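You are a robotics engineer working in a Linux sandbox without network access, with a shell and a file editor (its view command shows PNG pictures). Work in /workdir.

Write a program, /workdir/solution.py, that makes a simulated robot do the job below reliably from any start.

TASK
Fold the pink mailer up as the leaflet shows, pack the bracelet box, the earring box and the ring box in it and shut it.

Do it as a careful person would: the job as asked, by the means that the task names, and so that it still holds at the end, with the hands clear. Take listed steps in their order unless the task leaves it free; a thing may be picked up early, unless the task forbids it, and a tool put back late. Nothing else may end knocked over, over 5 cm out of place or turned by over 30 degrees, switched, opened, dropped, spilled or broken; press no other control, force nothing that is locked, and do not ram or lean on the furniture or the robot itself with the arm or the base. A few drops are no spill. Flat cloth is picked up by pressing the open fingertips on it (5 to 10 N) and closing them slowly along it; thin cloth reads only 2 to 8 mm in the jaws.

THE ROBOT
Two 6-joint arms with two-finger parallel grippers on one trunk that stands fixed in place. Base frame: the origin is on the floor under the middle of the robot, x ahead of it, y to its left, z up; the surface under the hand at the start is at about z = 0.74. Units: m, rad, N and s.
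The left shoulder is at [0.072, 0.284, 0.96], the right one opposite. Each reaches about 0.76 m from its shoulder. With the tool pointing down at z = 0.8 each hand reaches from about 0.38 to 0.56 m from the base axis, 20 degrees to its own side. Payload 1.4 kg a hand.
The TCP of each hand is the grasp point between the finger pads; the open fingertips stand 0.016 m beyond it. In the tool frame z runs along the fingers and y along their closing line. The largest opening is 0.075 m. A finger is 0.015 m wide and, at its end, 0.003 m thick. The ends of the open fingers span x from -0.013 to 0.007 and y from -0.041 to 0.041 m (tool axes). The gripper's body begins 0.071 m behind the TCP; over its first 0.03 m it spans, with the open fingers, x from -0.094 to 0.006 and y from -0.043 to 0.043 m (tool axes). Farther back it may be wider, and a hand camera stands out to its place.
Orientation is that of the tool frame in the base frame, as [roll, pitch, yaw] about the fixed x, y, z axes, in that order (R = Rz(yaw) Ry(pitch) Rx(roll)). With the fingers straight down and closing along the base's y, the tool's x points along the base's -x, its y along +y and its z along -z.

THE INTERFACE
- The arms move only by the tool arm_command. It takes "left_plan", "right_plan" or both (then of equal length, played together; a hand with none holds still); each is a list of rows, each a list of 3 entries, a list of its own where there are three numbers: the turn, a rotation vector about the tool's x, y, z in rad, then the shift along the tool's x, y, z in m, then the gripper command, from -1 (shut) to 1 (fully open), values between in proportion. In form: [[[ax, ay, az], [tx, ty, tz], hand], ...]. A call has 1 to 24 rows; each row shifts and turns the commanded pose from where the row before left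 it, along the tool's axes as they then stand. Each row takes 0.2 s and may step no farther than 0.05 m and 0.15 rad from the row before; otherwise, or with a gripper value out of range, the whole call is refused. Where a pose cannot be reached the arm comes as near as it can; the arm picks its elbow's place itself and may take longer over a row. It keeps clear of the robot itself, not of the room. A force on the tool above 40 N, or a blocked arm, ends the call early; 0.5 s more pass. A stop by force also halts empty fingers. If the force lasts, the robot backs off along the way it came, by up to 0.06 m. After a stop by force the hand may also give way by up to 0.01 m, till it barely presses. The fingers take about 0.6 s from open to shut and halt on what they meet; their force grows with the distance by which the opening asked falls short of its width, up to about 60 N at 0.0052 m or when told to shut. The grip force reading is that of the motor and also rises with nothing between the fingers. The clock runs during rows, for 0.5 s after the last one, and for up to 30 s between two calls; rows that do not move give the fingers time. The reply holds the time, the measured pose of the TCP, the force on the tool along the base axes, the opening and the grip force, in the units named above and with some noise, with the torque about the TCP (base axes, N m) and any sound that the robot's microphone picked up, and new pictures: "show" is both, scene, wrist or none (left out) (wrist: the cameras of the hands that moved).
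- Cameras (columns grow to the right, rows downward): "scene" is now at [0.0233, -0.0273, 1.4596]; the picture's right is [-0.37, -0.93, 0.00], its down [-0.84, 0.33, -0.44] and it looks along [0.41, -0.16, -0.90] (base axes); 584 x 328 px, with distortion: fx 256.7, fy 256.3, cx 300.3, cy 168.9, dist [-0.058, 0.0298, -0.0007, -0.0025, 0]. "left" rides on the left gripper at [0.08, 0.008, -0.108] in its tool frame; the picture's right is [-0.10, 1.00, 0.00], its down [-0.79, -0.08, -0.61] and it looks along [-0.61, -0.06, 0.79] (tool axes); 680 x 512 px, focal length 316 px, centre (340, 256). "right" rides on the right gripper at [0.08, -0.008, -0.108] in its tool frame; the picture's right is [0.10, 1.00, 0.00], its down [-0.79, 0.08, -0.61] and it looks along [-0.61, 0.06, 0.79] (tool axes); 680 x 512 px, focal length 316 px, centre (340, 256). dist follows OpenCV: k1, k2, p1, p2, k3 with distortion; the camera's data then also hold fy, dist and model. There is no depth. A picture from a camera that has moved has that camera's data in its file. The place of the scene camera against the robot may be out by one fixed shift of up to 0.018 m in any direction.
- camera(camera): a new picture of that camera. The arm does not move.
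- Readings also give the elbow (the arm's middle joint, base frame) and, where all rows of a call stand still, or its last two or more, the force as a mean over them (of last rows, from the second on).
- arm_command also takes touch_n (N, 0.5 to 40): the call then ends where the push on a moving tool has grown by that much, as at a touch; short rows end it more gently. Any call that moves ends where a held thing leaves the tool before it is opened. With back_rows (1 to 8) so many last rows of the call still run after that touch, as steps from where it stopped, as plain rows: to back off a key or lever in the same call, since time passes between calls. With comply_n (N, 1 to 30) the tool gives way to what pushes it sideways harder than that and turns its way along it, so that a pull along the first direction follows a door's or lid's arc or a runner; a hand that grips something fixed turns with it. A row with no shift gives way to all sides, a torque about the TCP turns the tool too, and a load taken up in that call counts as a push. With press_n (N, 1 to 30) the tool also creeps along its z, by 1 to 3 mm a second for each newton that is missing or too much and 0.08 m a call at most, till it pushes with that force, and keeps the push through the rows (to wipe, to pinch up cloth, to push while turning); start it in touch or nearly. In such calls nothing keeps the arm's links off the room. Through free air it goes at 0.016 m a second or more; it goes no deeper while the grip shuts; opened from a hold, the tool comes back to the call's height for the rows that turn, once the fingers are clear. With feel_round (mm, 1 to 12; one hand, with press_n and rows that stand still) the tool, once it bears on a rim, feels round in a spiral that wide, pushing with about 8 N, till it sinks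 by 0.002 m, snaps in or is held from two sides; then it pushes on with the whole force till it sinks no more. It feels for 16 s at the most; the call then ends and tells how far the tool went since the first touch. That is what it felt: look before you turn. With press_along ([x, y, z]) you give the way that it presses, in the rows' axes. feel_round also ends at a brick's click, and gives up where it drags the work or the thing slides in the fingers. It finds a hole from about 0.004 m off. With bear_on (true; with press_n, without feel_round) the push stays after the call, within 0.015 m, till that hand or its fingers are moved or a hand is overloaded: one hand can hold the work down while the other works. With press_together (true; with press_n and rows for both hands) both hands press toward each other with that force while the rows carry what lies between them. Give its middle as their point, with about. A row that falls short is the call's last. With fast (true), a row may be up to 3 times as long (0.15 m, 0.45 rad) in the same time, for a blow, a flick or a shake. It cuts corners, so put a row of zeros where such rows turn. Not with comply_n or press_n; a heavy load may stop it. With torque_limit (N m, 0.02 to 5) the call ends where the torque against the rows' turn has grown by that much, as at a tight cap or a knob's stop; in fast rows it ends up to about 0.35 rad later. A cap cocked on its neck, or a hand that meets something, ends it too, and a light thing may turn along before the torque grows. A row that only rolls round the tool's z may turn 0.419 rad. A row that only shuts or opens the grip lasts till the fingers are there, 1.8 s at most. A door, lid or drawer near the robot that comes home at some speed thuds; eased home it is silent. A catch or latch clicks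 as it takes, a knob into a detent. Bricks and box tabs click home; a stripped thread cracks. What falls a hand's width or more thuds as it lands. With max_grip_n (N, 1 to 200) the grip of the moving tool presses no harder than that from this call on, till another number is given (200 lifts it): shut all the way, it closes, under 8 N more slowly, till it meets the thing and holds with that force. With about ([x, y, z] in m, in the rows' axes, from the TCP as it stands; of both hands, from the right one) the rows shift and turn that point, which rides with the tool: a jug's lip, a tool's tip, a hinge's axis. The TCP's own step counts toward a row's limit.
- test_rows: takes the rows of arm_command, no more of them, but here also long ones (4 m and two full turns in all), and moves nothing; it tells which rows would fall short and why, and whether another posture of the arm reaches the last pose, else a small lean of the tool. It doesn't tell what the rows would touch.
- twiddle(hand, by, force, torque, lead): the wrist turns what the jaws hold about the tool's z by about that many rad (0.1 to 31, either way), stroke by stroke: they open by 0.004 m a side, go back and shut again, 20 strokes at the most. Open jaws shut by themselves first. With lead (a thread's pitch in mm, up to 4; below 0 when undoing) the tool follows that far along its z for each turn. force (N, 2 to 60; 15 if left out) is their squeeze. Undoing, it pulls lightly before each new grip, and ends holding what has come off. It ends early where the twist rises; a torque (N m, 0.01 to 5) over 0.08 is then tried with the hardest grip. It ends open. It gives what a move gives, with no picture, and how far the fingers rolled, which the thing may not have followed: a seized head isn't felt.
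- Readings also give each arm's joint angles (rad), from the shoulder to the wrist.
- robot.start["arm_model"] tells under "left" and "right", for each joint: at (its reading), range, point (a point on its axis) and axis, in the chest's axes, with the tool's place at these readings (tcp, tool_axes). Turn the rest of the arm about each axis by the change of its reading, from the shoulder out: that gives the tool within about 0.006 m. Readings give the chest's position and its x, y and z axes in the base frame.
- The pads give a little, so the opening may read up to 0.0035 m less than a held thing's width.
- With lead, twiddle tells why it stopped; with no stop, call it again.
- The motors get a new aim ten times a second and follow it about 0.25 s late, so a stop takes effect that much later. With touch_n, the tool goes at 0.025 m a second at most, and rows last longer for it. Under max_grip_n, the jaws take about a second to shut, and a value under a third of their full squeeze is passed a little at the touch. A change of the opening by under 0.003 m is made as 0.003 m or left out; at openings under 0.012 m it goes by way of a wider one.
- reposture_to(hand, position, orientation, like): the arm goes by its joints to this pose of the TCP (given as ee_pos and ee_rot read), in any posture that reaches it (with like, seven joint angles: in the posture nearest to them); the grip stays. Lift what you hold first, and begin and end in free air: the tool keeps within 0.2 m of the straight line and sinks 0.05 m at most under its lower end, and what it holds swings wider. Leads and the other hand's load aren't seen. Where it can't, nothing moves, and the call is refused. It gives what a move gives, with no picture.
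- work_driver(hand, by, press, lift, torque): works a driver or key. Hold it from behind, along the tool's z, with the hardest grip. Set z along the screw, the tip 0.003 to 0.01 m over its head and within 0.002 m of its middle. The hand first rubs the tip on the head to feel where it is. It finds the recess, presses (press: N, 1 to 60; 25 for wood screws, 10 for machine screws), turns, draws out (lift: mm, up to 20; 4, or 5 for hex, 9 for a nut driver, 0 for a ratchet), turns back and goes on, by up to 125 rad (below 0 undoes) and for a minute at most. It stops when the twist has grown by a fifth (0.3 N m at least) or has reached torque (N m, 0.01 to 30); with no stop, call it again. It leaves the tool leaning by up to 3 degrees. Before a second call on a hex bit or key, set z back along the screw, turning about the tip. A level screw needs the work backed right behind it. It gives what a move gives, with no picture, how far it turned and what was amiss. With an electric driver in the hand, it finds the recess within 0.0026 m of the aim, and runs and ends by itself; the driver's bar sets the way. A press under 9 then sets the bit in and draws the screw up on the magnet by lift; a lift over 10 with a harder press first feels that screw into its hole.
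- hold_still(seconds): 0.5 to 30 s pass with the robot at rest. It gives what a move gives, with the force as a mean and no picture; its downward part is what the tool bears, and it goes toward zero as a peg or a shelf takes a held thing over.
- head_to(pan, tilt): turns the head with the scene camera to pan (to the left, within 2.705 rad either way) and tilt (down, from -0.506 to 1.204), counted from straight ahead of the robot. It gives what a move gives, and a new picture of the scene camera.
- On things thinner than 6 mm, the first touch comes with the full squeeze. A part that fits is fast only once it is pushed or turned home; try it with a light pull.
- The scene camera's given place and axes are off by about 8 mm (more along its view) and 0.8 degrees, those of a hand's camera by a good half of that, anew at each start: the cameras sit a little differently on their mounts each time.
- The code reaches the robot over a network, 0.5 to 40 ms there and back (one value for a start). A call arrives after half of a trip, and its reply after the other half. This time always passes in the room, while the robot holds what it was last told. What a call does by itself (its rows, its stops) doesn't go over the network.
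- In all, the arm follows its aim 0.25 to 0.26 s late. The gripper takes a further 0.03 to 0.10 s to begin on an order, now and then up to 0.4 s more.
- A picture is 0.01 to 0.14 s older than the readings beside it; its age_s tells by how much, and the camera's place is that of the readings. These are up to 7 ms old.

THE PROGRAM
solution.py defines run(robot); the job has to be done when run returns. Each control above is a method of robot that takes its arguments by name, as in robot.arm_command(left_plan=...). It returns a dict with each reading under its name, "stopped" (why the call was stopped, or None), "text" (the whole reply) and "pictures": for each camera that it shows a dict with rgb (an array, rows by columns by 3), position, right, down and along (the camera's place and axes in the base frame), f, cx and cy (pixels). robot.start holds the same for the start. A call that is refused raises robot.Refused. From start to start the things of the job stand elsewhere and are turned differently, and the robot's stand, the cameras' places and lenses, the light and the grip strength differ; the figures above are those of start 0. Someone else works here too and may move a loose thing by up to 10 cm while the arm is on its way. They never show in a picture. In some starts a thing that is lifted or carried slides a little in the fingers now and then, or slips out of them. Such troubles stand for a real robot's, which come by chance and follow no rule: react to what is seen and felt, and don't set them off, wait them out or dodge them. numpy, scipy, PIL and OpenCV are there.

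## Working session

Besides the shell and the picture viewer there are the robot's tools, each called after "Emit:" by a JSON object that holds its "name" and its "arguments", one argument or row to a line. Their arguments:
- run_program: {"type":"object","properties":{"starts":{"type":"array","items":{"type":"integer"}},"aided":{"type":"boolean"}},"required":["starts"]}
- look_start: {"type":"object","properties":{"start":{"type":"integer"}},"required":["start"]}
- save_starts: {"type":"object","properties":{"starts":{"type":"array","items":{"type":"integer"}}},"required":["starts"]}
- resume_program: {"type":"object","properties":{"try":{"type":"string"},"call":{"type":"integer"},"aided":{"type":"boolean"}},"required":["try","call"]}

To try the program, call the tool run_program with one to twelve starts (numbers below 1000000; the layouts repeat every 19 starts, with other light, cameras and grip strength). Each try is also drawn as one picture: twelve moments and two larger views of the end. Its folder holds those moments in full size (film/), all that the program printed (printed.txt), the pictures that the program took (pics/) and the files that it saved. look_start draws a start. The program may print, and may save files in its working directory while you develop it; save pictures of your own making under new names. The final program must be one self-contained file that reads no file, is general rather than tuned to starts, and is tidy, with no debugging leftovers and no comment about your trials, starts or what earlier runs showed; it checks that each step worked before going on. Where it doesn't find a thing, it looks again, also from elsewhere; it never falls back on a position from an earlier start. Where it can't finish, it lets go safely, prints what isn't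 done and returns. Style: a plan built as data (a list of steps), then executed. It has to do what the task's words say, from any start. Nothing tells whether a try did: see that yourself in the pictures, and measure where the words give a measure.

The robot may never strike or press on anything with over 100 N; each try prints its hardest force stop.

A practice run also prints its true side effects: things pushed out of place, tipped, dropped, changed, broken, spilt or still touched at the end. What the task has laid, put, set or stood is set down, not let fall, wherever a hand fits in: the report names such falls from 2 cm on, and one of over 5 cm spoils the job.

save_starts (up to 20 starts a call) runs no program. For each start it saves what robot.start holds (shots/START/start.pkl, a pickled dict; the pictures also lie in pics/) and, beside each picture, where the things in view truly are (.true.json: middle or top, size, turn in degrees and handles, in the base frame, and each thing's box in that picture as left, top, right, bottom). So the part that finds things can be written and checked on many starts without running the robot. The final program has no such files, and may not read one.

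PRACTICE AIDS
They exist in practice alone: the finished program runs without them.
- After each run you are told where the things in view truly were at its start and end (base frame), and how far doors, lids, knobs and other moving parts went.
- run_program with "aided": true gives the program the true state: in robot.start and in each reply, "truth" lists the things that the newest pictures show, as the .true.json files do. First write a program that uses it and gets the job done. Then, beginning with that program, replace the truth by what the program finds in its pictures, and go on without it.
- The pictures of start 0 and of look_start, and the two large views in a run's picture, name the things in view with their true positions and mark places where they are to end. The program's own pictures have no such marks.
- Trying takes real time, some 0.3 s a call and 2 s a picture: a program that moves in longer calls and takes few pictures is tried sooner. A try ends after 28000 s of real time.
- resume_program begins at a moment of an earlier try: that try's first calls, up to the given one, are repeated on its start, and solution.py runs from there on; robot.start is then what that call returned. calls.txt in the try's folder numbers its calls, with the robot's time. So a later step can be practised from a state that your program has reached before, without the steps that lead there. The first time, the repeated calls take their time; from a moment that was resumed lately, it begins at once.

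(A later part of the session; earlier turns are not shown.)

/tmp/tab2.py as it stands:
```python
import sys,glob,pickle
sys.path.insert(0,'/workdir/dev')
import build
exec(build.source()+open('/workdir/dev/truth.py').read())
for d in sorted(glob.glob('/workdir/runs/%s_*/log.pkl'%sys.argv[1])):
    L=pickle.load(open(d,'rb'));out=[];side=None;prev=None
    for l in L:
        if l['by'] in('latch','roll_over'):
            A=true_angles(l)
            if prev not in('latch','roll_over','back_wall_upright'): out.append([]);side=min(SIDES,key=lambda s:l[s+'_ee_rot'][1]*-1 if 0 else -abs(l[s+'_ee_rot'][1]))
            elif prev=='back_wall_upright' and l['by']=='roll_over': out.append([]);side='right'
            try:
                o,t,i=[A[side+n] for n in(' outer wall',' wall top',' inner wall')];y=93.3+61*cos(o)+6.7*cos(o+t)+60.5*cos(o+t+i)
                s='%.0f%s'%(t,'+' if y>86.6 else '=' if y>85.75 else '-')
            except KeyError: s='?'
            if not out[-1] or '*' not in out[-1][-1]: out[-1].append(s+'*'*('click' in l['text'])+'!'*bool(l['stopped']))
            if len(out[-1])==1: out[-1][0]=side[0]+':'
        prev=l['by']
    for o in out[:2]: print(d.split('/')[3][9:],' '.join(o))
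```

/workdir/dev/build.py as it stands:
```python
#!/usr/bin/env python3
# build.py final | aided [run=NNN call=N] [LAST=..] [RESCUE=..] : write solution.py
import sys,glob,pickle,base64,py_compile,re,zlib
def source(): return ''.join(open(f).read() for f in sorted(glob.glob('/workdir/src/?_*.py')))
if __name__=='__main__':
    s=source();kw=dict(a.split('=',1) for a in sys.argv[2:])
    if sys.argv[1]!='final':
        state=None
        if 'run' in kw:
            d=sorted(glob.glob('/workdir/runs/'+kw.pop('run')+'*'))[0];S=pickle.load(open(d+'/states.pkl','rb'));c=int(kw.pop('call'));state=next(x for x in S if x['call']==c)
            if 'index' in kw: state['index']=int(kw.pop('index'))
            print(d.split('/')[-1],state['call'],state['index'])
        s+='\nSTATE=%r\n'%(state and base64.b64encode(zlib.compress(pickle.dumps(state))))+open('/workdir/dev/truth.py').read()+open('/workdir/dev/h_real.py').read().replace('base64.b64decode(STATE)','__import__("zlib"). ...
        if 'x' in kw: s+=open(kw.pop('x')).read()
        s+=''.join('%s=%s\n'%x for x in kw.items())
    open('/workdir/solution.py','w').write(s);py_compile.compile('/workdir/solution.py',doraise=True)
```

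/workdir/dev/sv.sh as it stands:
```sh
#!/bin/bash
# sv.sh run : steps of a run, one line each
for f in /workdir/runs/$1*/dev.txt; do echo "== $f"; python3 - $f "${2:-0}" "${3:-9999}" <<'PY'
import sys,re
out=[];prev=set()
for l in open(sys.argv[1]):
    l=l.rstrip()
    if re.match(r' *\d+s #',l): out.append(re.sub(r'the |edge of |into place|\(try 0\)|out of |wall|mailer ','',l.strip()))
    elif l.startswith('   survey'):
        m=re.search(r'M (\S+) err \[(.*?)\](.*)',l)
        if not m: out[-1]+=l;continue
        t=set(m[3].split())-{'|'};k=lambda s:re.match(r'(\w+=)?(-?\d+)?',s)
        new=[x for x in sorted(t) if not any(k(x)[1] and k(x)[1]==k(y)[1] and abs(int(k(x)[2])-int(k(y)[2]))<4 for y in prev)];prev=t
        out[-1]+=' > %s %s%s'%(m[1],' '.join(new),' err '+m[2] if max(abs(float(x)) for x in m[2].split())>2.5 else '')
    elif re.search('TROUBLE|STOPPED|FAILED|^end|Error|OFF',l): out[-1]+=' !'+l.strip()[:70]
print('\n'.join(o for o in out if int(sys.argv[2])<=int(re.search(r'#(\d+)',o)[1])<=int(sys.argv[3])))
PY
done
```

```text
truly, at the end (base frame, m): pink mailer right wall top middle [0.367, -0.111, 0.803], turned to 88.7 degrees (shut 90.0, open 0.0); pink mailer left wall top middle [0.367, 0.07, 0.803], turned to 88.8 degrees (shut 90.0, open 0.0); pink mailer right outer wall middle [0.367, -0.114, 0.772], turned to 89.5 degrees (shut 90.0, open 0.0); pink mailer left outer wall middle [0.367, 0.073, 0.772], turned to 89.5 degrees (shut 90.0, open 0.0); pink mailer right inner wall middle [0.367, -0.107, 0.773], turned to 90.6 degrees (shut 90.0, open 0.0); pink mailer right lid wing middle [0.368, -0.101, 0.778], turned to 93.0 degrees (shut 90.0, open 0.0); pink mailer left lid wing middle [0.368, 0.062, 0.778], turned to 89.0 degrees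 (shut 90.0, open 0.0); pink mailer left inner wall middle [0.367, 0.066, 0.773], turned to 90.5 degrees (shut 90.0, open 0.0); pink mailer lid middle [0.367, -0.02, 0.8], turned to 91.5 degrees (shut 90.0, open 0.0); pink mailer front wall middle [0.31, -0.02, 0.772], turned to 89.3 degrees (shut 90.0, open 0.0); pink mailer tuck flap middle [0.313, -0.02, 0.771], turned to 88.1 degrees (shut 90.0, open 0.0); pink mailer back wall middle [0.423, -0.02, 0.772], turned to 90.9 degrees (shut 90.0, open 0.0); polishing cloth middle [0.568, -0.475, 0.758], its own corners [[0.476, -0.42, 0.751], [0.474, -0.488, 0.747], [0.645, -0.509, 0.741], [0.66, -0.409, 0.742]], 27% lying open; mailer leaflet middle [0.777, 0.111, 0.873], turned -75.0 degrees
truly, parts that move: pink mailer right lid wing turns from 90 (shut) to 0 (open) degrees: 0 at the start, 0 to 156.5 on the way, 93 at the end; pink mailer right back ear turns from 90 (shut) to 0 (open) degrees: 0 at the start, -1.5 to 140.7 on the way, 89.5 at the end; pink mailer right wall top turns from 90 (shut) to 0 (open) degrees: 0 at the start, -1 to 92.3 on the way, 88.7 at the end; pink mailer right outer wall turns from 90 (shut) to 0 (open) degrees: -0 at the start, -0.1 to 91.8 on the way, 89.5 at the end; pink mailer right inner wall turns from 90 (shut) to 0 (open) degrees: 0 at the start, 0 to 123.5 on the way, 90.6 at the end; pink mailer left front ear turns from 90 (shut) to 0 (open) degrees: -0 at the start, -12 to 144.2 on the way, 89.5 at the end; pink mailer lid turns from 90 (shut) to 0 (open) degrees: -0 at the start, -33.8 to 91.5 on the way, 91.5 at the end; pink mailer back wall turns from 90 (shut) to 0 (open) degrees: -0 at the start, -0.1 to 135.1 on the way, 90.9 at the end
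done

start 68: the program ran to its end; ended at 991 s after 358 calls; force stops 0; side effects: none; picture: runs/079_start68/film.png
truly, at the start (base frame, m): pink mailer middle [0.45, 0.103, 0.741], turned -93.0 degrees; bracelet box middle [0.471, -0.278, 0.749], turned 41.0 degrees; pink mailer inside top [0.454, 0.103, 0.743], turned -93.0 degrees; earring box middle [0.374, -0.245, 0.749], turned -113.0 degrees; ring box middle [0.45, 0.364, 0.75], turned -84.0 degrees; pink mailer left front ear middle [0.37, 0.222, 0.741], turned to -0.0 degrees (shut 90.0, open 0.0); pink mailer right front ear middle [0.359, -0.008, 0.741], turned to -0.0 degrees (shut 90.0, open 0.0); pink mailer front wall middle [0.364, 0.107, 0.741], turned to 0.0 degrees (shut 90.0, open 0.0); pink mailer left outer wall middle [0.456, 0.227, 0.741], turned to -0.0 degrees (shut 90.0, open 0.0); pink mailer right inner wall middle [0.441, -0.088, 0.741], turned to 0.0 degrees (shut 90.0, open 0.0); pink mailer right wall top middle [0.443, -0.055, 0.741], turned to 0.0 degrees (shut 90.0, open 0.0); pink mailer left wall top middle [0.458, 0.261, 0.741], turned to 0.0 degrees (shut 90.0, open 0.0); pink mailer right outer wall middle [0.444, -0.021, 0.741], turned to -0.0 degrees (shut 90.0, open 0.0); pink mailer left inner wall middle [0.46, 0.294, 0.741], turned to 0.0 degrees (shut 90.0, open 0.0); pink mailer left back ear middle [0.542, 0.214, 0.741], turned to 0.0 degrees (shut 90.0, open 0.0); pink mailer right back ear middle [0.53, -0.016, 0.741], turned to 0.0 degrees (shut 90.0, open 0.0)
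truly, at the end (base frame, m): pink mailer right wall top middle [0.354, -0.112, 0.803], turned to 85.3 degrees (shut 90.0, open 0.0); pink mailer left wall top middle [0.35, 0.068, 0.803], turned to 86.8 degrees (shut 90.0, open 0.0); pink mailer right outer wall middle [0.354, -0.115, 0.772], turned to 89.6 degrees (shut 90.0, open 0.0); pink mailer left outer wall middle [0.349, 0.072, 0.772], turned to 89.6 degrees (shut 90.0, open 0.0); pink mailer right inner wall middle [0.354, -0.108, 0.773], turned to 94.0 degrees (shut 90.0, open 0.0); pink mailer right lid wing middle [0.355, -0.103, 0.778], turned to 91.6 degrees (shut 90.0, open 0.0); pink mailer left lid wing middle [0.351, 0.061, 0.778], turned to 89.0 degrees (shut 90.0, open 0.0); pink mailer left inner wall middle [0.35, 0.065, 0.773], turned to 92.5 degrees (shut 90.0, open 0.0); pink mailer lid middle [0.352, -0.022, 0.8], turned to 91.5 degrees (shut 90.0, open 0.0); pink mailer front wall middle [0.295, -0.023, 0.772], turned to 89.3 degrees (shut 90.0, open 0.0); pink mailer tuck flap middle [0.298, -0.023, 0.771], turned to 88.1 degrees (shut 90.0, open 0.0); pink mailer back wall middle [0.408, -0.02, 0.772], turned to 90.9 degrees (shut 90.0, open 0.0); polishing cloth middle [0.668, -0.425, 0.758], its own corners [[0.576, -0.37, 0.751], [0.574, -0.438, 0.747], [0.745, -0.459, 0.741], [0.76, -0.359, 0.742]], 27% lying open
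truly, parts that move: pink mailer left front ear turns from 90 (shut) to 0 (open) degrees: -0 at the start, -5.3 to 143.9 on the way, 89.5 at the end; pink mailer right front ear turns from 90 (shut) to 0 (open) degrees: -0 at the start, -5.3 to 144.3 on the way, 89.5 at the end; pink mailer front wall turns from 90 (shut) to 0 (open) degrees: 0 at the start, 0 to 137.4 on the way, 89.3 at the end; pink mailer left outer wall turns from 90 (shut) to 0 (open) degrees: -0 at the start, -0.2 to 90.4 on the way, 89.6 at the end; pink mailer right inner wall turns from 90 (shut) to 0 (open) degrees: 0 at the start, 0 to 123.2 on the way, 94 at the end; pink mailer right wall top turns from 90 (shut) to 0 (open) degrees: 0 at the start, -1 to 87.7 on the way, 85.3 at the end; pink mailer left wall top turns from 90 (shut) to 0 (open) degrees: 0 at the start, -0.7 to 98 on the way, 86.8 at the end; pink mailer right outer wall turns from 90 (shut) to 0 (open) degrees: -0 at the start, -0.2 to 92.4 on the way, 89.6 at the end
done

start 75: the program ran to its end; ended at 922 s after 323 calls; force stops 0; side effects: none; picture: runs/079_start75/film.png
truly, at the start (base frame, m): pink mailer middle [0.38, -0.184, 0.741], turned -123.0 degrees; bracelet box middle [0.513, -0.459, 0.749], turned -175.0 degrees; pink mailer inside top [0.384, -0.186, 0.743], turned -123.0 degrees; earring box middle [0.368, -0.421, 0.749], turned -77.0 degrees; ring box middle [0.467, 0.189, 0.75], turned -67.0 degrees; pink mailer right inner wall middle [0.278, -0.345, 0.741], turned to 0.0 degrees (shut 90.0, open 0.0); pink mailer right wall top middle [0.296, -0.317, 0.741], turned to 0.0 degrees (shut 90.0, open 0.0); pink mailer left front ear middle [0.37, -0.041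, 0.741], turned to -0.0 degrees (shut 90.0, open 0.0); pink mailer front wall middle [0.307, -0.137, 0.741], turned to 0.0 degrees (shut 90.0, open 0.0); pink mailer right outer wall middle [0.314, -0.288, 0.741], turned to -0.0 degrees (shut 90.0, open 0.0); pink mailer right back ear middle [0.391, -0.327, 0.741], turned to 0.0 degrees (shut 90.0, open 0.0); pink mailer left outer wall middle [0.447, -0.079, 0.741], turned to -0.0 degrees (shut 90.0, open 0.0); pink mailer right front ear middle [0.246, -0.235, 0.741], turned to -0.0 degrees (shut 90.0, open 0.0); pink mailer right lid wing middle [0.47, -0.365, 0.741], turned to 0.0 degrees (shut 90.0, open 0.0); pink mailer left wall top middle [0.465, -0.051, 0.741], turned to 0.0 degrees (shut 90.0, open 0.0); pink mailer left inner wall middle [0.483, -0.022, 0.741], turned to 0.0 degrees (shut 90.0, open 0.0)
truly, at the end (base frame, m): pink mailer right wall top middle [0.369, -0.113, 0.802], turned to 91.1 degrees (shut 90.0, open 0.0); pink mailer left wall top middle [0.363, 0.067, 0.803], turned to 82.9 degrees (shut 90.0, open 0.0); pink mailer right outer wall middle [0.37, -0.116, 0.772], turned to 89.5 degrees (shut 90.0, open 0.0); pink mailer right lid wing middle [0.37, -0.104, 0.778], turned to 91.2 degrees (shut 90.0, open 0.0); pink mailer right inner wall middle [0.369, -0.109, 0.772], turned to 88.2 degrees (shut 90.0, open 0.0); pink mailer left outer wall middle [0.363, 0.071, 0.772], turned to 89.6 degrees (shut 90.0, open 0.0); pink mailer left lid wing middle [0.364, 0.06, 0.778], turned to 89.0 degrees (shut 90.0, open 0.0); pink mailer left inner wall middle [0.363, 0.064, 0.773], turned to 96.4 degrees (shut 90.0, open 0.0); pink mailer lid middle [0.367, -0.023, 0.8], turned to 91.5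 degrees (shut 90.0, open 0.0); pink mailer front wall middle [0.309, -0.025, 0.772], turned to 89.3 degrees (shut 90.0, open 0.0); pink mailer tuck flap middle [0.312, -0.025, 0.771], turned to 88.1 degrees (shut 90.0, open 0.0); pink mailer back wall middle [0.422, -0.021, 0.772], turned to 90.9 degrees (shut 90.0, open 0.0)
truly, parts that move: pink mailer right inner wall turns from 90 (shut) to 0 (open) degrees: 0 at the start, 0 to 133.6 on the way, 88.2 at the end; pink mailer right wall top turns from 90 (shut) to 0 (open) degrees: 0 at the start, -0.9 to 94.9 on the way, 91.1 at the end; pink mailer left front ear turns from 90 (shut) to 0 (open) degrees: -0 at the start, -6.9 to 143.8 on the way, 89.5 at the end; pink mailer front wall turns from 90 (shut) to 0 (open) degrees: 0 at the start, -0.1 to 138.2 on the way, 89.3 at the end; pink mailer right outer wall turns from 90 (shut) to 0 (open) degrees: -0 at the start, -0.2 to 90.5 on the way, 89.5 at the end; pink mailer right back ear turns from 90 (shut) to 0 (open) degrees: 0 at the start, -1.2 to 143 on the way, 89.5 at the end; pink mailer left outer wall turns from 90 (shut) to 0 (open) degrees: -0 at the start, -0.2 to 90.4 on the way, 89.6 at the end; pink mailer right front ear turns from 90 (shut) to 0 (open) degrees: -0 at the start, -6.9 to 144.4 on the way, 89.5 at the end
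done

start 65: the program ran to its end; ended at 996 s after 358 calls; force stops 1, the hardest at 40 N; side effects: none; picture: runs/079_start65/film.png
truly, at the start (base frame, m): pink mailer middle [0.277, -0.049, 0.741], turned -100.0 degrees; bracelet box middle [0.416, -0.325, 0.749], turned 22.0 degrees; pink mailer inside top [0.281, -0.05, 0.743], turned -100.0 degrees; earring box middle [0.28, -0.322, 0.749], turned -85.0 degrees; ring box middle [0.341, 0.293, 0.75], turned -80.0 degrees; pink mailer left outer wall middle [0.299, 0.073, 0.741], turned to -0.0 degrees (shut 90.0, open 0.0); pink mailer left front ear middle [0.213, 0.079, 0.741], turned to -0.0 degrees (shut 90.0, open 0.0); pink mailer left wall top middle [0.305, 0.106, 0.741], turned to 0.0 degrees (shut 90.0, open 0.0); pink mailer front wall middle [0.192, -0.034, 0.741], turned to 0.0 degrees (shut 90.0, open 0.0); pink mailer left back ear middle [0.381, 0.049, 0.741], turned to 0.0 degrees (shut 90.0, open 0.0); pink mailer back wall middle [0.363, -0.064, 0.741], turned to -0.0 degrees (shut 90.0, open 0.0); pink mailer left inner wall middle [0.311, 0.139, 0.741], turned to 0.0 degrees (shut 90.0, open 0.0); pink mailer right inner wall middle [0.243, -0.237, 0.741], turned to 0.0 degrees (shut 90.0, open 0.0); pink mailer right wall top middle [0.249, -0.204, 0.741], turned to 0.0 degrees (shut 90.0, open 0.0); pink mailer right outer wall middle [0.255, -0.171, 0.741], turned to -0.0 degrees (shut 90.0, open 0.0); pink mailer right back ear middle [0.341, -0.177, 0.741], turned to 0.0 degrees (shut 90.0, open 0.0)
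truly, at the end (base frame, m): pink mailer right wall top middle [0.373, -0.097, 0.803], turned to 84.9 degrees (shut 90.0, open 0.0); pink mailer left wall top middle [0.357, 0.083, 0.803], turned to 88.7 degrees (shut 90.0, open 0.0); pink mailer right outer wall middle [0.374, -0.1, 0.772], turned to 89.6 degrees (shut 90.0, open 0.0); pink mailer left outer wall middle [0.356, 0.086, 0.772], turned to 89.5 degrees (shut 90.0, open 0.0); pink mailer right inner wall middle [0.373, -0.093, 0.773], turned to 94.4 degrees (shut 90.0, open 0.0); pink mailer right lid wing middle [0.373, -0.088, 0.778], turned to 91.0 degrees (shut 90.0, open 0.0); pink mailer left lid wing middle [0.358, 0.075, 0.778], turned to 89.0 degrees (shut 90.0, open 0.0); pink mailer left inner wall middle [0.357, 0.079, 0.773], turned to 90.6 degrees (shut 90.0, open 0.0); pink mailer lid middle [0.365, -0.007, 0.8], turned to 91.4 degrees (shut 90.0, open 0.0); pink mailer front wall middle [0.308, -0.012, 0.772], turned to 89.3 degrees (shut 90.0, open 0.0); pink mailer tuck flap middle [0.311, -0.012, 0.771], turned to 88.1 degrees (shut 90.0, open 0.0); pink mailer back wall middle [0.421, -0.002, 0.772], turned to 91.0 degrees (shut 90.0, open 0.0); mailer leaflet middle [0.737, -0.135, 0.873], turned -98.0 degrees; polishing cloth middle [0.568, -0.525, 0.758], its own corners [[0.476, -0.47, 0.751], [0.474, -0.538, 0.747], [0.645, -0.559, 0.741], [0.66, -0.459, 0.742]], 27% lying open
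truly, parts that move: pink mailer left outer wall turns from 90 (shut) to 0 (open) degrees: -0 at the start, -0.2 to 90.4 on the way, 89.5 at the end; pink mailer left front ear turns from 90 (shut) to 0 (open) degrees: -0 at the start, -6.7 to 143.9 on the way, 89.5 at the end; pink mailer left wall top turns from 90 (shut) to 0 (open) degrees: 0 at the start, -0.9 to 97.9 on the way, 88.7 at the end; pink mailer front wall turns from 90 (shut) to 0 (open) degrees: 0 at the start, 0 to 138.1 on the way, 89.3 at the end; pink mailer left back ear turns from 90 (shut) to 0 (open) degrees: 0 at the start, -3.5 to 143.2 on the way, 89.5 at the end; pink mailer back wall turns from 90 (shut) to 0 (open) degrees: -0 at the start, -0.3 to 136.4 on the way, 91 at the end; pink mailer left inner wall turns from 90 (shut) to 0 (open) degrees: 0 at the start, 0 to 110.5 on the way, 90.6 at the end; pink mailer right inner wall turns from 90 (shut) to 0 (open) degrees: 0 at the start, 0 to 132.4 on the way, 94.4 at the end
done

start 64: the program ran to its end; ended at 1111 s after 404 calls; force stops 0; side effects: none; picture: runs/079_start64/film.png
truly, at the start (base frame, m): pink mailer middle [0.356, 0.071, 0.741], turned -107.0 degrees; bracelet box middle [0.373, -0.239, 0.749], turned -77.0 degrees; pink mailer inside top [0.359, 0.07, 0.743], turned -107.0 degrees; earring box middle [0.296, -0.241, 0.749], turned -101.0 degrees; ring box middle [0.343, 0.393, 0.75], turned -93.0 degrees; pink mailer right inner wall middle [0.299, -0.112, 0.741], turned to 0.0 degrees (shut 90.0, open 0.0); pink mailer right wall top middle [0.309, -0.08, 0.741], turned to 0.0 degrees (shut 90.0, open 0.0); pink mailer right outer wall middle [0.319, -0.047, 0.741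], turned to -0.0 degrees (shut 90.0, open 0.0); pink mailer right front ear middle [0.24, -0.013, 0.741], turned to -0.0 degrees (shut 90.0, open 0.0); pink mailer front wall middle [0.273, 0.097, 0.741], turned to 0.0 degrees (shut 90.0, open 0.0); pink mailer left front ear middle [0.308, 0.206, 0.741], turned to -0.0 degrees (shut 90.0, open 0.0); pink mailer left outer wall middle [0.392, 0.189, 0.741], turned to -0.0 degrees (shut 90.0, open 0.0); pink mailer right back ear middle [0.403, -0.064, 0.741], turned to 0.0 degrees (shut 90.0, open 0.0); pink mailer left wall top middle [0.402, 0.222, 0.741], turned to 0.0 degrees (shut 90.0, open 0.0); pink mailer left inner wall middle [0.412, 0.253, 0.741], turned to 0.0 degrees (shut 90.0, open 0.0); pink mailer back wall middle [0.439, 0.045, 0.741], turned to -0.0 degrees (shut 90.0, open 0.0)
truly, at the end (base frame, m): pink mailer right wall top middle [0.363, -0.119, 0.803], turned to 84.2 degrees (shut 90.0, open 0.0); pink mailer left wall top middle [0.36, 0.061, 0.803], turned to 87.7 degrees (shut 90.0, open 0.0); pink mailer right outer wall middle [0.363, -0.122, 0.772], turned to 89.6 degrees (shut 90.0, open 0.0); pink mailer left outer wall middle [0.36, 0.065, 0.772], turned to 89.5 degrees (shut 90.0, open 0.0); pink mailer right inner wall middle [0.363, -0.115, 0.773], turned to 95.1 degrees (shut 90.0, open 0.0); pink mailer right lid wing middle [0.364, -0.11, 0.778], turned to 92.7 degrees (shut 90.0, open 0.0); pink mailer left lid wing middle [0.361, 0.053, 0.778], turned to 89.0 degrees (shut 90.0, open 0.0); pink mailer left inner wall middle [0.361, 0.057, 0.773], turned to 91.6 degrees (shut 90.0, open 0.0); pink mailer lid middle [0.362, -0.029, 0.8], turned to 91.5 degrees (shut 90.0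, open 0.0); pink mailer front wall middle [0.305, -0.03, 0.772], turned to 89.3 degrees (shut 90.0, open 0.0); pink mailer tuck flap middle [0.308, -0.03, 0.771], turned to 88.1 degrees (shut 90.0, open 0.0); pink mailer back wall middle [0.418, -0.028, 0.772], turned to 90.9 degrees (shut 90.0, open 0.0); polishing cloth middle [0.568, -0.425, 0.758], its own corners [[0.476, -0.37, 0.751], [0.474, -0.438, 0.747], [0.645, -0.459, 0.741], [0.66, -0.359, 0.742]], 27% lying open; mailer leaflet middle [0.754, 0.138, 0.873], turned -99.0 degrees
truly, parts that move: pink mailer right inner wall turns from 90 (shut) to 0 (open) degrees: 0 at the start, -0.4 to 130.7 on the way, 95.1 at the end; pink mailer right wall top turns from 90 (shut) to 0 (open) degrees: 0 at the start, -1.1 to 88.8 on the way, 84.2 at the end; pink mailer right outer wall turns from 90 (shut) to 0 (open) degrees: -0 at the start, -0.2 to 92.1 on the way, 89.6 at the end; pink mailer right front ear turns from 90 (shut) to 0 (open) degrees: -0 at the start, -2.2 to 144.6 on the way, 89.5 at the end; pink mailer front wall turns from 90 (shut) to 0 (open) degrees: 0 at the start, 0 to 135.6 on the way, 89.3 at the end; pink mailer left front ear turns from 90 (shut) to 0 (open) degrees: -0 at the start, -2.2 to 144.2 on the way, 89.5 at the end; pink mailer left outer wall turns from 90 (shut) to 0 (open) degrees: -0 at the start, -0.1 to 90.5 on the way, 89.5 at the end; pink mailer right back ear turns from 90 (shut) to 0 (open) degrees: 0 at the start, -2.1 to 140.4 on the way, 89.5 at the end
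done

start 66: the program ran to its end; ended at 1021 s after 369 calls; force stops 0; side effects: none; picture: runs/079_start66/film.png
truly, at the start (base frame, m): pink mailer middle [0.367, 0.022, 0.741], turned -59.0 degrees; bracelet box middle [0.43, -0.265, 0.749], turned -113.0 degrees; pink mailer inside top [0.37, 0.024, 0.743], turned -59.0 degrees; earring box middle [0.299, -0.292, 0.749], turned -76.0 degrees; ring box middle [0.409, 0.324, 0.75], turned -74.0 degrees; pink mailer right front ear middle [0.352, -0.12, 0.741], turned to -0.0 degrees (shut 90.0, open 0.0); pink mailer right wall top middle [0.448, -0.114, 0.741], turned to 0.0 degrees (shut 90.0, open 0.0); pink mailer right inner wall middle [0.465, -0.142, 0.741], turned to 0.0 degrees (shut 90.0, open 0.0); pink mailer right outer wall middle [0.43, -0.085, 0.741], turned to -0.0 degrees (shut 90.0, open 0.0); pink mailer left front ear middle [0.235, 0.077, 0.741], turned to -0.0 degrees (shut 90.0, open 0.0); pink mailer left outer wall middle [0.304, 0.129, 0.741], turned to -0.0 degrees (shut 90.0, open 0.0); pink mailer left wall top middle [0.286, 0.158, 0.741], turned to 0.0 degrees (shut 90.0, open 0.0); pink mailer front wall middle [0.293, -0.022, 0.741], turned to 0.0 degrees (shut 90.0, open 0.0); pink mailer left inner wall middle [0.269, 0.186, 0.741], turned to 0.0 degrees (shut 90.0, open 0.0); pink mailer left back ear middle [0.382, 0.165, 0.741], turned to 0.0 degrees (shut 90.0, open 0.0); pink mailer right back ear middle [0.499, -0.033, 0.741], turned to 0.0 degrees (shut 90.0, open 0.0)
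truly, at the end (base frame, m): pink mailer right wall top middle [0.358, -0.114, 0.803], turned to 88.4 degrees (shut 90.0, open 0.0); pink mailer left wall top middle [0.362, 0.066, 0.803], turned to 85.4 degrees (shut 90.0, open 0.0); pink mailer right outer wall middle [0.358, -0.117, 0.772], turned to 89.5 degrees (shut 90.0, open 0.0); pink mailer left outer wall middle [0.362, 0.07, 0.772], turned to 89.6 degrees (shut 90.0, open 0.0); pink mailer right lid wing middle [0.359, -0.106, 0.778], turned to 89.3 degrees (shut 90.0, open 0.0); pink mailer right inner wall middle [0.358, -0.11, 0.773], turned to 90.9 degrees (shut 90.0, open 0.0); pink mailer left lid wing middle [0.363, 0.059, 0.778], turned to 89.0 degrees (shut 90.0, open 0.0); pink mailer left inner wall middle [0.362, 0.063, 0.773], turned to 93.9 degrees (shut 90.0, open 0.0); pink mailer lid middle [0.36, -0.024, 0.8], turned to 91.5 degrees (shut 90.0, open 0.0); pink mailer front wall middle [0.303, -0.023, 0.772], turned to 89.3 degrees (shut 90.0, open 0.0); pink mailer tuck flap middle [0.306, -0.023, 0.771], turned to 88.1 degrees (shut 90.0, open 0.0); pink mailer back wall middle [0.416, -0.025, 0.772], turned to 90.9 degrees (shut 90.0, open 0.0); polishing cloth middle [0.618, -0.475, 0.758], its own corners [[0.526, -0.42, 0.751], [0.524, -0.488, 0.747], [0.695, -0.509, 0.741], [0.71, -0.409, 0.742]], 27% lying open
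truly, parts that move: pink mailer right front ear turns from 90 (shut) to 0 (open) degrees: -0 at the start, -3.6 to 144 on the way, 89.5 at the end; pink mailer right wall top turns from 90 (shut) to 0 (open) degrees: 0 at the start, -1.1 to 91.7 on the way, 88.4 at the end; pink mailer right inner wall turns from 90 (shut) to 0 (open) degrees: 0 at the start, 0 to 131.7 on the way, 90.9 at the end; pink mailer right outer wall turns from 90 (shut) to 0 (open) degrees: -0 at the start, -0.2 to 90.7 on the way, 89.5 at the end; pink mailer left front ear turns from 90 (shut) to 0 (open) degrees: -0 at the start, -3.6 to 144.1 on the way, 89.5 at the end; pink mailer left outer wall turns from 90 (shut) to 0 (open) degrees: -0 at the start, -0.1 to 90.4 on the way, 89.6 at the end; pink mailer left wall top turns from 90 (shut) to 0 (open) degrees: 0 at the start, -1.2 to 97.8 on the way, 85.4 at the end; pink mailer front wall turns from 90 (shut) to 0 (open) degrees: 0 at the start, 0 to 136.4 on the way, 89.3 at the end
Trying to pack the bracelet box: the bracelet box is not where it was
done

start 72: the program ran to its end; ended at 923 s after 328 calls; force stops 0; side effects: none; picture: runs/079_start72/film.png
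truly, at the start (base frame, m): pink mailer middle [0.319, 0.062, 0.741], turned -74.0 degrees; bracelet box middle [0.452, -0.194, 0.749], turned 165.0 degrees; pink mailer inside top [0.323, 0.063, 0.743], turned -74.0 degrees; earring box middle [0.325, -0.237, 0.749], turned -100.0 degrees; ring box middle [0.396, 0.394, 0.75], turned -91.0 degrees; pink mailer right wall top middle [0.362, -0.09, 0.741], turned to 0.0 degrees (shut 90.0, open 0.0); pink mailer right inner wall middle [0.371, -0.122, 0.741], turned to 0.0 degrees (shut 90.0, open 0.0); pink mailer right outer wall middle [0.353, -0.058, 0.741], turned to -0.0 degrees (shut 90.0, open 0.0); pink mailer right front ear middle [0.268, -0.072, 0.741], turned to -0.0 degrees (shut 90.0, open 0.0); pink mailer left back ear middle [0.371, 0.196, 0.741], turned to 0.0 degrees (shut 90.0, open 0.0); pink mailer left outer wall middle [0.286, 0.181, 0.741], turned to -0.0 degrees (shut 90.0, open 0.0); pink mailer left wall top middle [0.277, 0.214, 0.741], turned to 0.0 degrees (shut 90.0, open 0.0); pink mailer left inner wall middle [0.268, 0.246, 0.741], turned to 0.0 degrees (shut 90.0, open 0.0); pink mailer right back ear middle [0.433, -0.026, 0.741], turned to 0.0 degrees (shut 90.0, open 0.0); pink mailer left lid wing middle [0.458, 0.209, 0.741], turned to 0.0 degrees (shut 90.0, open 0.0); pink mailer front wall middle [0.236, 0.039, 0.741], turned to 0.0 degrees (shut 90.0, open 0.0)
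truly, at the end (base frame, m): pink mailer left wall top middle [0.362, 0.073, 0.803], turned to 86.7 degrees (shut 90.0, open 0.0); pink mailer right wall top middle [0.366, -0.107, 0.803], turned to 82.0 degrees (shut 90.0, open 0.0); pink mailer left outer wall middle [0.362, 0.077, 0.772], turned to 89.6 degrees (shut 90.0, open 0.0); pink mailer right outer wall middle [0.366, -0.11, 0.772], turned to 89.6 degrees (shut 90.0, open 0.0); pink mailer left lid wing middle [0.363, 0.066, 0.778], turned to 89.0 degrees (shut 90.0, open 0.0); pink mailer left inner wall middle [0.362, 0.069, 0.773], turned to 92.6 degrees (shut 90.0, open 0.0); pink mailer right inner wall middle [0.366, -0.103, 0.773], turned to 97.2 degrees (shut 90.0, open 0.0); pink mailer right lid wing middle [0.366, -0.098, 0.778], turned to 91.2 degrees (shut 90.0, open 0.0); pink mailer lid middle [0.365, -0.017, 0.8], turned to 91.4 degrees (shut 90.0, open 0.0); pink mailer front wall middle [0.307, -0.018, 0.772], turned to 89.3 degrees (shut 90.0, open 0.0); pink mailer tuck flap middle [0.31, -0.018, 0.771], turned to 88.1 degrees (shut 90.0, open 0.0); pink mailer back wall middle [0.42, -0.016, 0.772], turned to 91.0 degrees (shut 90.0, open 0.0); polishing cloth middle [0.618, -0.425, 0.758], its own corners [[0.526, -0.37, 0.751], [0.524, -0.438, 0.747], [0.695, -0.459, 0.741], [0.71, -0.359, 0.742]], 27% lying open
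truly, parts that move: pink mailer right wall top turns from 90 (shut) to 0 (open) degrees: 0 at the start, -0.6 to 84.7 on the way, 82 at the end; pink mailer right inner wall turns from 90 (shut) to 0 (open) degrees: 0 at the start, 0 to 123.3 on the way, 97.2 at the end; pink mailer right outer wall turns from 90 (shut) to 0 (open) degrees: -0 at the start, -0.2 to 92.4 on the way, 89.6 at the end; pink mailer right front ear turns from 90 (shut) to 0 (open) degrees: -0 at the start, -5.9 to 144.2 on the way, 89.5 at the end; pink mailer left back ear turns from 90 (shut) to 0 (open) degrees: 0 at the start, -2.8 to 142.5 on the way, 89.5 at the end; pink mailer left outer wall turns from 90 (shut) to 0 (open) degrees: -0 at the start, -0.2 to 90.4 on the way, 89.6 at the end; pink mailer left wall top turns from 90 (shut) to 0 (open) degrees: 0 at the start, -0.9 to 98.1 on the way, 86.7 at the end; pink mailer left inner wall turns from 90 (shut) to 0 (open) degrees: 0 at the start, 0 to 112.1 on the way, 92.6 at the end
done
```

```bash
cd /workdir/dev; ./sv.sh 079_start73; grep -n -B3 -A12 "slide the mailer" ../runs/079_start73/dev.txt | sed -n 1,50p | cut -c1-330; grep -h "leant\|TROUBLE" ../runs/079_*/dev.txt | cut -c1-200 | sort | uniq -c | sort -rn | head -30
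```

```text
== /workdir/runs/079_start73/dev.txt
0s #0 [0] find and boxes  > 258,-134,14 
54s #20 [1] move boxes way  > 258,-134,14 
86s #34 [1] lift an edge to pull by  > 244,-136,16 Ri=10
118s #46 [1] lift an edge to pull by (try 1) > 234,-145,18 Ri=24
149s #58 [1] slide   !TROUBLE a hand fell short of its way > 234,-145,18 
164s #62 [1] slide  (try 1) !TROUBLE a hand fell short of its way > 234,-145,18 
178s #66 [1] slide  (try 2) !TROUBLE a hand fell short of its way > 234,-145,18 
191s #70 [1] slide  (try 3) !TROUBLE a hand fell short of its way > 234,-145,18 
205s #74 [1] slide   !TROUBLE a hand fell short of its way > 234,-145,18 
219s #78 [1] slide  (try 1) !TROUBLE a hand fell short of its way > 234,-145,18 
233s #82 [1] slide  (try 2) !TROUBLE a hand fell short of its way > 234,-145,18 
248s #86 [1] slide  (try 3) !TROUBLE a hand fell short of its way > 234,-145,18  !STOPPED could not slide the mailer into place !end 262s
72-    57 146s pinch_up  r(14,-192,51) F(-1,0,-2) w75.1 g0   :: 234,-145,18 Ri=24
73-    58 149s look_on  l(96,271,149) F(-1,-2,-3) w0.0 g42 r(59,-160,149) F(3,-1,0) w0.0 g38 s+r+l  :: 234,-145,18 Ri=24
74-   survey 2s #58 M 234,-145,18 err [ 0.4 -0.6  0.5] Ri=24 |  
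75: 149s #58 [1] slide the mailer into place (try 0)
76-    59 157s pinned  l(-3,67,48) F(-3,6,1) w0.0 g42  left hand out of reach, approached as far as the arm can: row 14 (row 14: the arm would meet the robot's body; :: 234,-145,18 
77-   TROUBLE a hand fell short of its way
78-    60 159s let_go  l(-6,96,118) F(1,-3,-1) w0.0 g42   :: 234,-145,18 
79-    61 160s reposture repo l(-6,96,117) F(1,1,1) w0.0 g42   :: 234,-145,18 
80-    62 164s look_on  l(117,271,150) F(-4,1,-2) w0.0 g42 r(66,-157,149) F(-1,2,-2) w0.0 g38 s+r+l  :: 234,-145,18 
81-   survey 1s #62 M 234,-145,18 err [ 0.1 -1.   0.4] Ri=24 |  
82: 164s #62 [1] slide the mailer into place (try 1)
83-    63 170s pinned  l(-2,66,48) F(-3,4,2) w0.0 g42  left hand out of reach, approached as far as the arm can: row 14 (row 14: the arm would meet the robot's body; :: 234,-145,18 
84-   TROUBLE a hand fell short of its way
85-    64 172s let_go  l(-5,96,118) F(2,-4,-1) w0.0 g42   :: 234,-145,18 
86-    65 173s reposture repo l(-5,96,118) F(1,0,0) w0.0 g43   :: 234,-145,18 
87-    66 178s look_on  l(117,272,150) F(1,0,-1) w0.0 g42 r(68,-156,148) F(-3,0,-2) w0.0 g38 s+r+l  :: 234,-145,18 
88-   survey 1s #66 M 234,-145,18 err [ 0.2 -1.   0.4] Ri=24 |  
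89: 178s #66 [1] slide the mailer into place (try 2)
90-    67 184s pinned  l(-3,67,49) F(-1,5,2) w0.0 g42  left hand out of reach, approached as far as the arm can: row 14 (row 14: the arm would meet the robot's body; :: 234,-145,18 
91-   TROUBLE a hand fell short of its way
92-    68 186s let_go  l(-5,96,118) F(0,-6,-2) w0.0 g42   :: 234,-145,18 
93-    69 187s reposture repo l(-5,96,118) F(0,0,0) w0.0 g42   :: 234,-145,18 
94-    70 191s look_on  l(117,271,149) F(-3,-1,-2) w0.0 g42 r(68,-156,147) F(-2,1,-2) w0.0 g38 s+r+l  :: 234,-145,18 
95-   survey 1s #70 M 234,-145,18 err [ 0.2 -0.9  0.4] Ri=24 |  
96: 191s #70 [1] slide the mailer into place (try 3)
97-    71 198s pinned  l(-3,68,50) F(-1,4,0) w0.0 g42  left hand out of reach, approached as far as the arm can: row 14 (row 14: the arm would meet the robot's body; :: 234,-145,18 
98-   TROUBLE a hand fell short of its way
99-    72 200s let_go  l(-6,97,120) F(1,0,-3) w0.0 g43   :: 234,-145,18 
100-    73 201s reposture repo l(-6,97,120) F(0,1,0) w0.0 g43   :: 234,-145,18 
101-    74 205s look_on  l(117,271,150) F(-1,-1,0) w0.0 g43 r(68,-156,147) F(-2,1,-2) w0.0 g37 s+r+l  :: 234,-145,18 
102-   survey 1s #74 M 234,-145,18 err [ 0.2 -0.9  0.4] Ri=24 |  
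103: 205s #74 [1] slide the mailer into place (try 0)
104-    75 212s pinned  l(-4,69,51) F(-2,5,1) w0.0 g43  left hand out of reach, approached as far as the arm can: row 14 (row 14: the arm would meet the robot's body; :: 234,-145,18 
105-   TROUBLE a hand fell short of its way
106-    76 214s let_go  l(-6,98,119) F(1,-1,-3) w0.0 g43   :: 234,-145,18 
107-    77 215s reposture repo l(-6,98,119) F(0,0,0) w0.0 g42   :: 234,-145,18 
108-    78 219s look_on  l(118,271,150) F(2,-2,0) w0.0 g42 r(67,-156,146) F(0,1,-2) w0.0 g38 s+r+l  :: 234,-145,18 
109-   survey 1s #78 M 234,-145,18 err [ 0.2 -1.   0.5] Ri=24 |  
110: 219s #78 [1] slide the mailer into place (try 1)
111-    79 226s pinned  l(-3,66,48) F(-2,3,1) w0.0 g42  left hand out of reach, approached as far as the arm can: row 14 (row 14: the arm would meet the robot's body; :: 234,-145,18 
112-   TROUBLE a hand fell short of its way
113-    80 228s let_go  l(-6,96,118) F(2,-2,-2) w0.0 g42   :: 234,-145,18 
114-    81 229s reposture repo l(-6,96,118) F(1,0,-1) w0.0 g42   :: 234,-145,18 
115-    82 233s look_on  l(117,272,150) F(2,0,0) w0.0 g42 r(68,-154,146) F(0,1,-1) w0.0 g38 s+r+l  :: 234,-145,18 
116-   survey 1s #82 M 234,-145,18 err [ 0.3 -1.   0.4] Ri=24 |  
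117: 233s #82 [1] slide the mailer into place (try 2)
118-    83 240s pinned  l(-3,66,50) F(-2,5,1) w0.0 g42  left hand out of reach, approached as far as the arm can: row 14 (row 14: the arm would meet the robot's body; :: 234,-145,18 
119-   TROUBLE a hand fell short of its way
120-    84 243s let_go  l(-5,96,119) F(1,-3,-1) w0.0 g42   :: 234,-145,18 
121-    85 243s reposture repo l(-6,96,119) F(1,-2,1) w0.0 g43   :: 234,-145,18 
      8    TROUBLE a hand fell short of its way
      1    TROUBLE the bracelet box is not where it was
      1     152 392s raise_back_wall  r(89,-68,67) F(3,0,-3) w0.0 g37  the left forearm leant on something, up to 8 N :: 319,-48,-8 b=84 lid=-14
      1     150 381s raise_back_wall  r(17,-67,52) F(6,-2,7) w0.0 g38  the left forearm leant on something, up to 4 N :: 319,-48,-8 b=136 lid=-32
      1     143 367s raise_back_wall  r(89,-68,69) F(-3,2,2) w0.0 g41  the left forearm leant on something, up to 8 N :: 323,-32,-9 b=81 lid=-15
      1     141 355s raise_back_wall  r(15,-67,54) F(8,0,2) w0.0 g40  the left forearm leant on something, up to 4 N :: 319,-30,-9 b=136 lid=-33
      1     137 342s raise_back_wall  r(88,-65,70) F(-2,0,3) w0.0 g38  the left forearm leant on something, up to 8 N :: 327,-44,-8 b=80 lid=-14
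      1     135 344s raise_back_wall  r(90,-64,68) F(-3,0,2) w0.0 g37  the left forearm leant on something, up to 9 N :: 311,-23,-11 b=79 lid=-16
```

View /workdir/runs/079_start73/film.png

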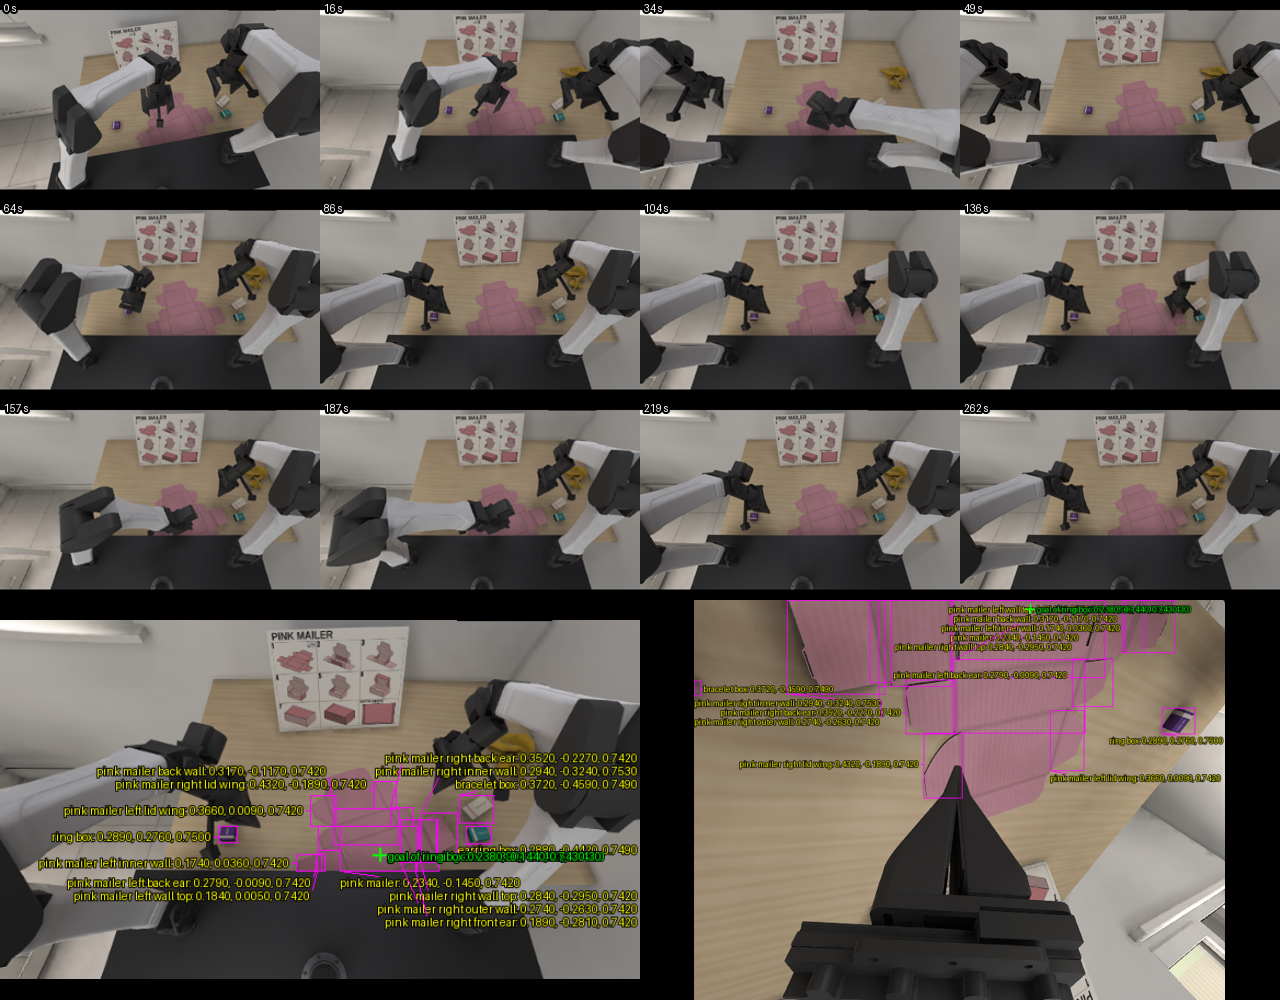

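```bash
cd /workdir/dev; python3 /tmp/tab2.py 079 | cut -c1-250; for s in 58 61 63 70 74 68 75 65 64 66 72; do echo -n "$s: "; ./sv.sh 079_start$s | grep -E "pack" | sed -e 's/.*> [^ ]* //' | tr '\n' '|'; echo; done; for s in 58 61 63 70 74 68 75 65 64 66 72; do ./sv.sh 079_start$s | grep -E "try|err|OFF" | grep -v "lift " | sed "s/^/$s /" | cut -c1-160; done
```

```text
58 r: 56+
58 r: 64+ 73+ 81=*
61 r: 56+
61 r: 61+ 63+ 67- 69- 70+ 70+ 71+ 76+ 82+*
63 r: 56+
63 r: 60+ 61+ 65- 68- 69+ 69+ 70+ 72+ 79= 83+*
64 r: 56+
64 r: 59+ 61+ 65- 68- 69+ 69+ 70+ 71+ 79= 82+*
65 r: 56+
65 r: 64+ 67+ 69- 70- 70- 68+! 71+ 72+ 80=*
66 r: 56+
66 r: 60+ 62+ 66- 68- 69+ 69+ 71+ 72+ 80= 83+*
68 r: 56+
68 r: 61+ 65+ 68- 69- 70+ 71+ 72+ 75+ 80=*
70 r: 56+
70 r: 59+ 61+ 65- 67- 68+! 69+ 68+ 70+ 72+ 80+ 95+*
72 r: 56+
72 r: 61+ 65+ 67- 69- 71+ 71+ 73+ 74+ 80=*
74 r: 56+
74 r: 70+ 77+ 85+*
75 r: 8- 56+
75 r: 65+ 78+ 95+*
58: Rfe=90||Lfe=90|
61: Rbe=90|Rfe=90||
63: |||
70: OFF|Lfe=90 OFF|OFF|
74: OFF|OFF||
68: |Rfe=90||
75: OFF|OFF|OFF err  2.8 -0.7 -0.4|
65: |Rfe=90 Rw=19|Lfe=90 f=97|
64: Rfe=90||f=95|
66: Rfe=90|||Rfe=90|
72: |Rfe=90|Lfe=90|
58 596s #220 [10] roll right side  over and latch it  > 427,-10,6 OFF Rbe=90 Rfe=90 Ri=88+12 Ro=90 Rt=91-11 Rw=16 b=86
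58 650s #242 [11] roll left side  over and latch it  > 428,-9,6 Li=91+8 Lo=90 Lt=88-8 OFF
63 644s #244 [10] roll right side  over and latch it  > 424,-4,7 OFF Rfe=90 Ri=88+11 Ro=90 Rt=91-11 Rw=15 b=85
63 707s #273 [11] roll left side  over and latch it  > 424,-3,7 Lbe=90 Li=92+8 Lo=90 Lt=88-8 OFF Rbe=90
70 599s #220 [10] roll right side  over and latch it  > 416,-30,11 OFF Rbe=90 Rfe=90 Ri=86+14 Ro=90 Rt=94-14 Rw=14 b=86 f=87
70 665s #252 [11] slide   > 406,-2,1 OFF f=83
70 683s #256 [11] roll left side  over and latch it  > 408,0,0 Lbe=90 Lfe=90 Li=92+8 Lo=90 Lt=88-8 OFF Rbe=90
70 729s #278 [12] slide   > 374,-20,0 OFF
70 746s #282 [12] pack bracelet box  > 374,-20,0 OFF
70 775s #296 [13] pack earring box  > 375,-19,-1 Lfe=90 OFF
70 807s #310 [14] pack ring box  > 375,-19,-1 OFF
70 840s #324 [15] fold right wing  > 371,-18,-1 Lfe=90 OFF Rw=92
70 873s #333 [16] fold tuck flap  > 366,-18,-2 OFF tuck=60
74 600s #218 [10] roll right side  over and latch it  > 414,-6,8 OFF Rfe=90 Ri=87+12 Ro=90 Rt=92-12 Rw=15 b=86
74 654s #240 [11] move boxes way  > 414,-6,8 OFF f=90
74 686s #254 [11] roll left side  over and latch it  > 414,-5,7 Lbe=90 Li=90+9 Lo=90 Lt=89-9 OFF Rbe=90
74 733s #276 [12] slide   > 373,-16,1 OFF
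74 750s #280 [12] pack bracelet box  > 374,-16,1 OFF
74 779s #294 [13] pack earring box  > 377,-14,-1 OFF
68 107s #47 [1] move boxes way (try 1) > 450,103,-3 
75 390s #146 [6] fold right back ear in  > 416,-16,7 Rbe=85-3 err  2.8 -1.3 -0.8
75 426s #157 [7] fold right front ear in  > 416,-16,7 Rfe=86 err  3.  -1.4 -0.7
75 543s #190 [10] roll right side  over and latch it  > 422,-19,6 OFF Rbe=90 Rfe=90 Ri=86+14 Ro=90 Rt=95-15 b=88
75 598s #214 [11] slide   > 405,-3,0 OFF
75 618s #218 [11] roll left side  over and latch it  > 408,-3,-2 Lbe=90 Lfe=90 Li=96+4 Lo=90 Lt=84-4 OFF err  2.8 -0.9 -0.2
75 655s #232 [12] slide   > 365,-24,-1 OFF
75 672s #236 [12] pack bracelet box  > 381,-24,-1 OFF
75 706s #252 [13] slide   > 369,-21,0 Lfe=90 OFF
75 718s #256 [13] pack earring box  > 369,-20,0 OFF
75 749s #270 [14] pack ring box  > 369,-20,0 OFF err  2.8 -0.7 -0.4
75 779s #283 [15] fold right wing  > 367,-19,0 Lfe=90 OFF Rw=91
75 813s #292 [16] fold tuck flap  > 362,-19,-1 OFF tuck=61+4
66 197s #80 [1] slide  (try 1) > 324,-32,-10 
66 646s #235 [10] roll right side  over and latch it  > 416,-15,8 OFF Rbe=90 Rfe=90 Ri=88+12 Ro=90 Rt=92-12 Rw=13 b=86 f=84
66 708s #264 [11] slide   > 399,-2,0 OFF
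66 725s #268 [11] roll left side  over and latch it  > 402,-2,0 Lbe=90 Li=94+6 Lo=90 Lt=86-6 OFF Rbe=90
66 811s #302 [12] pack bracelet box (try 1) > 362,-22,0 
```

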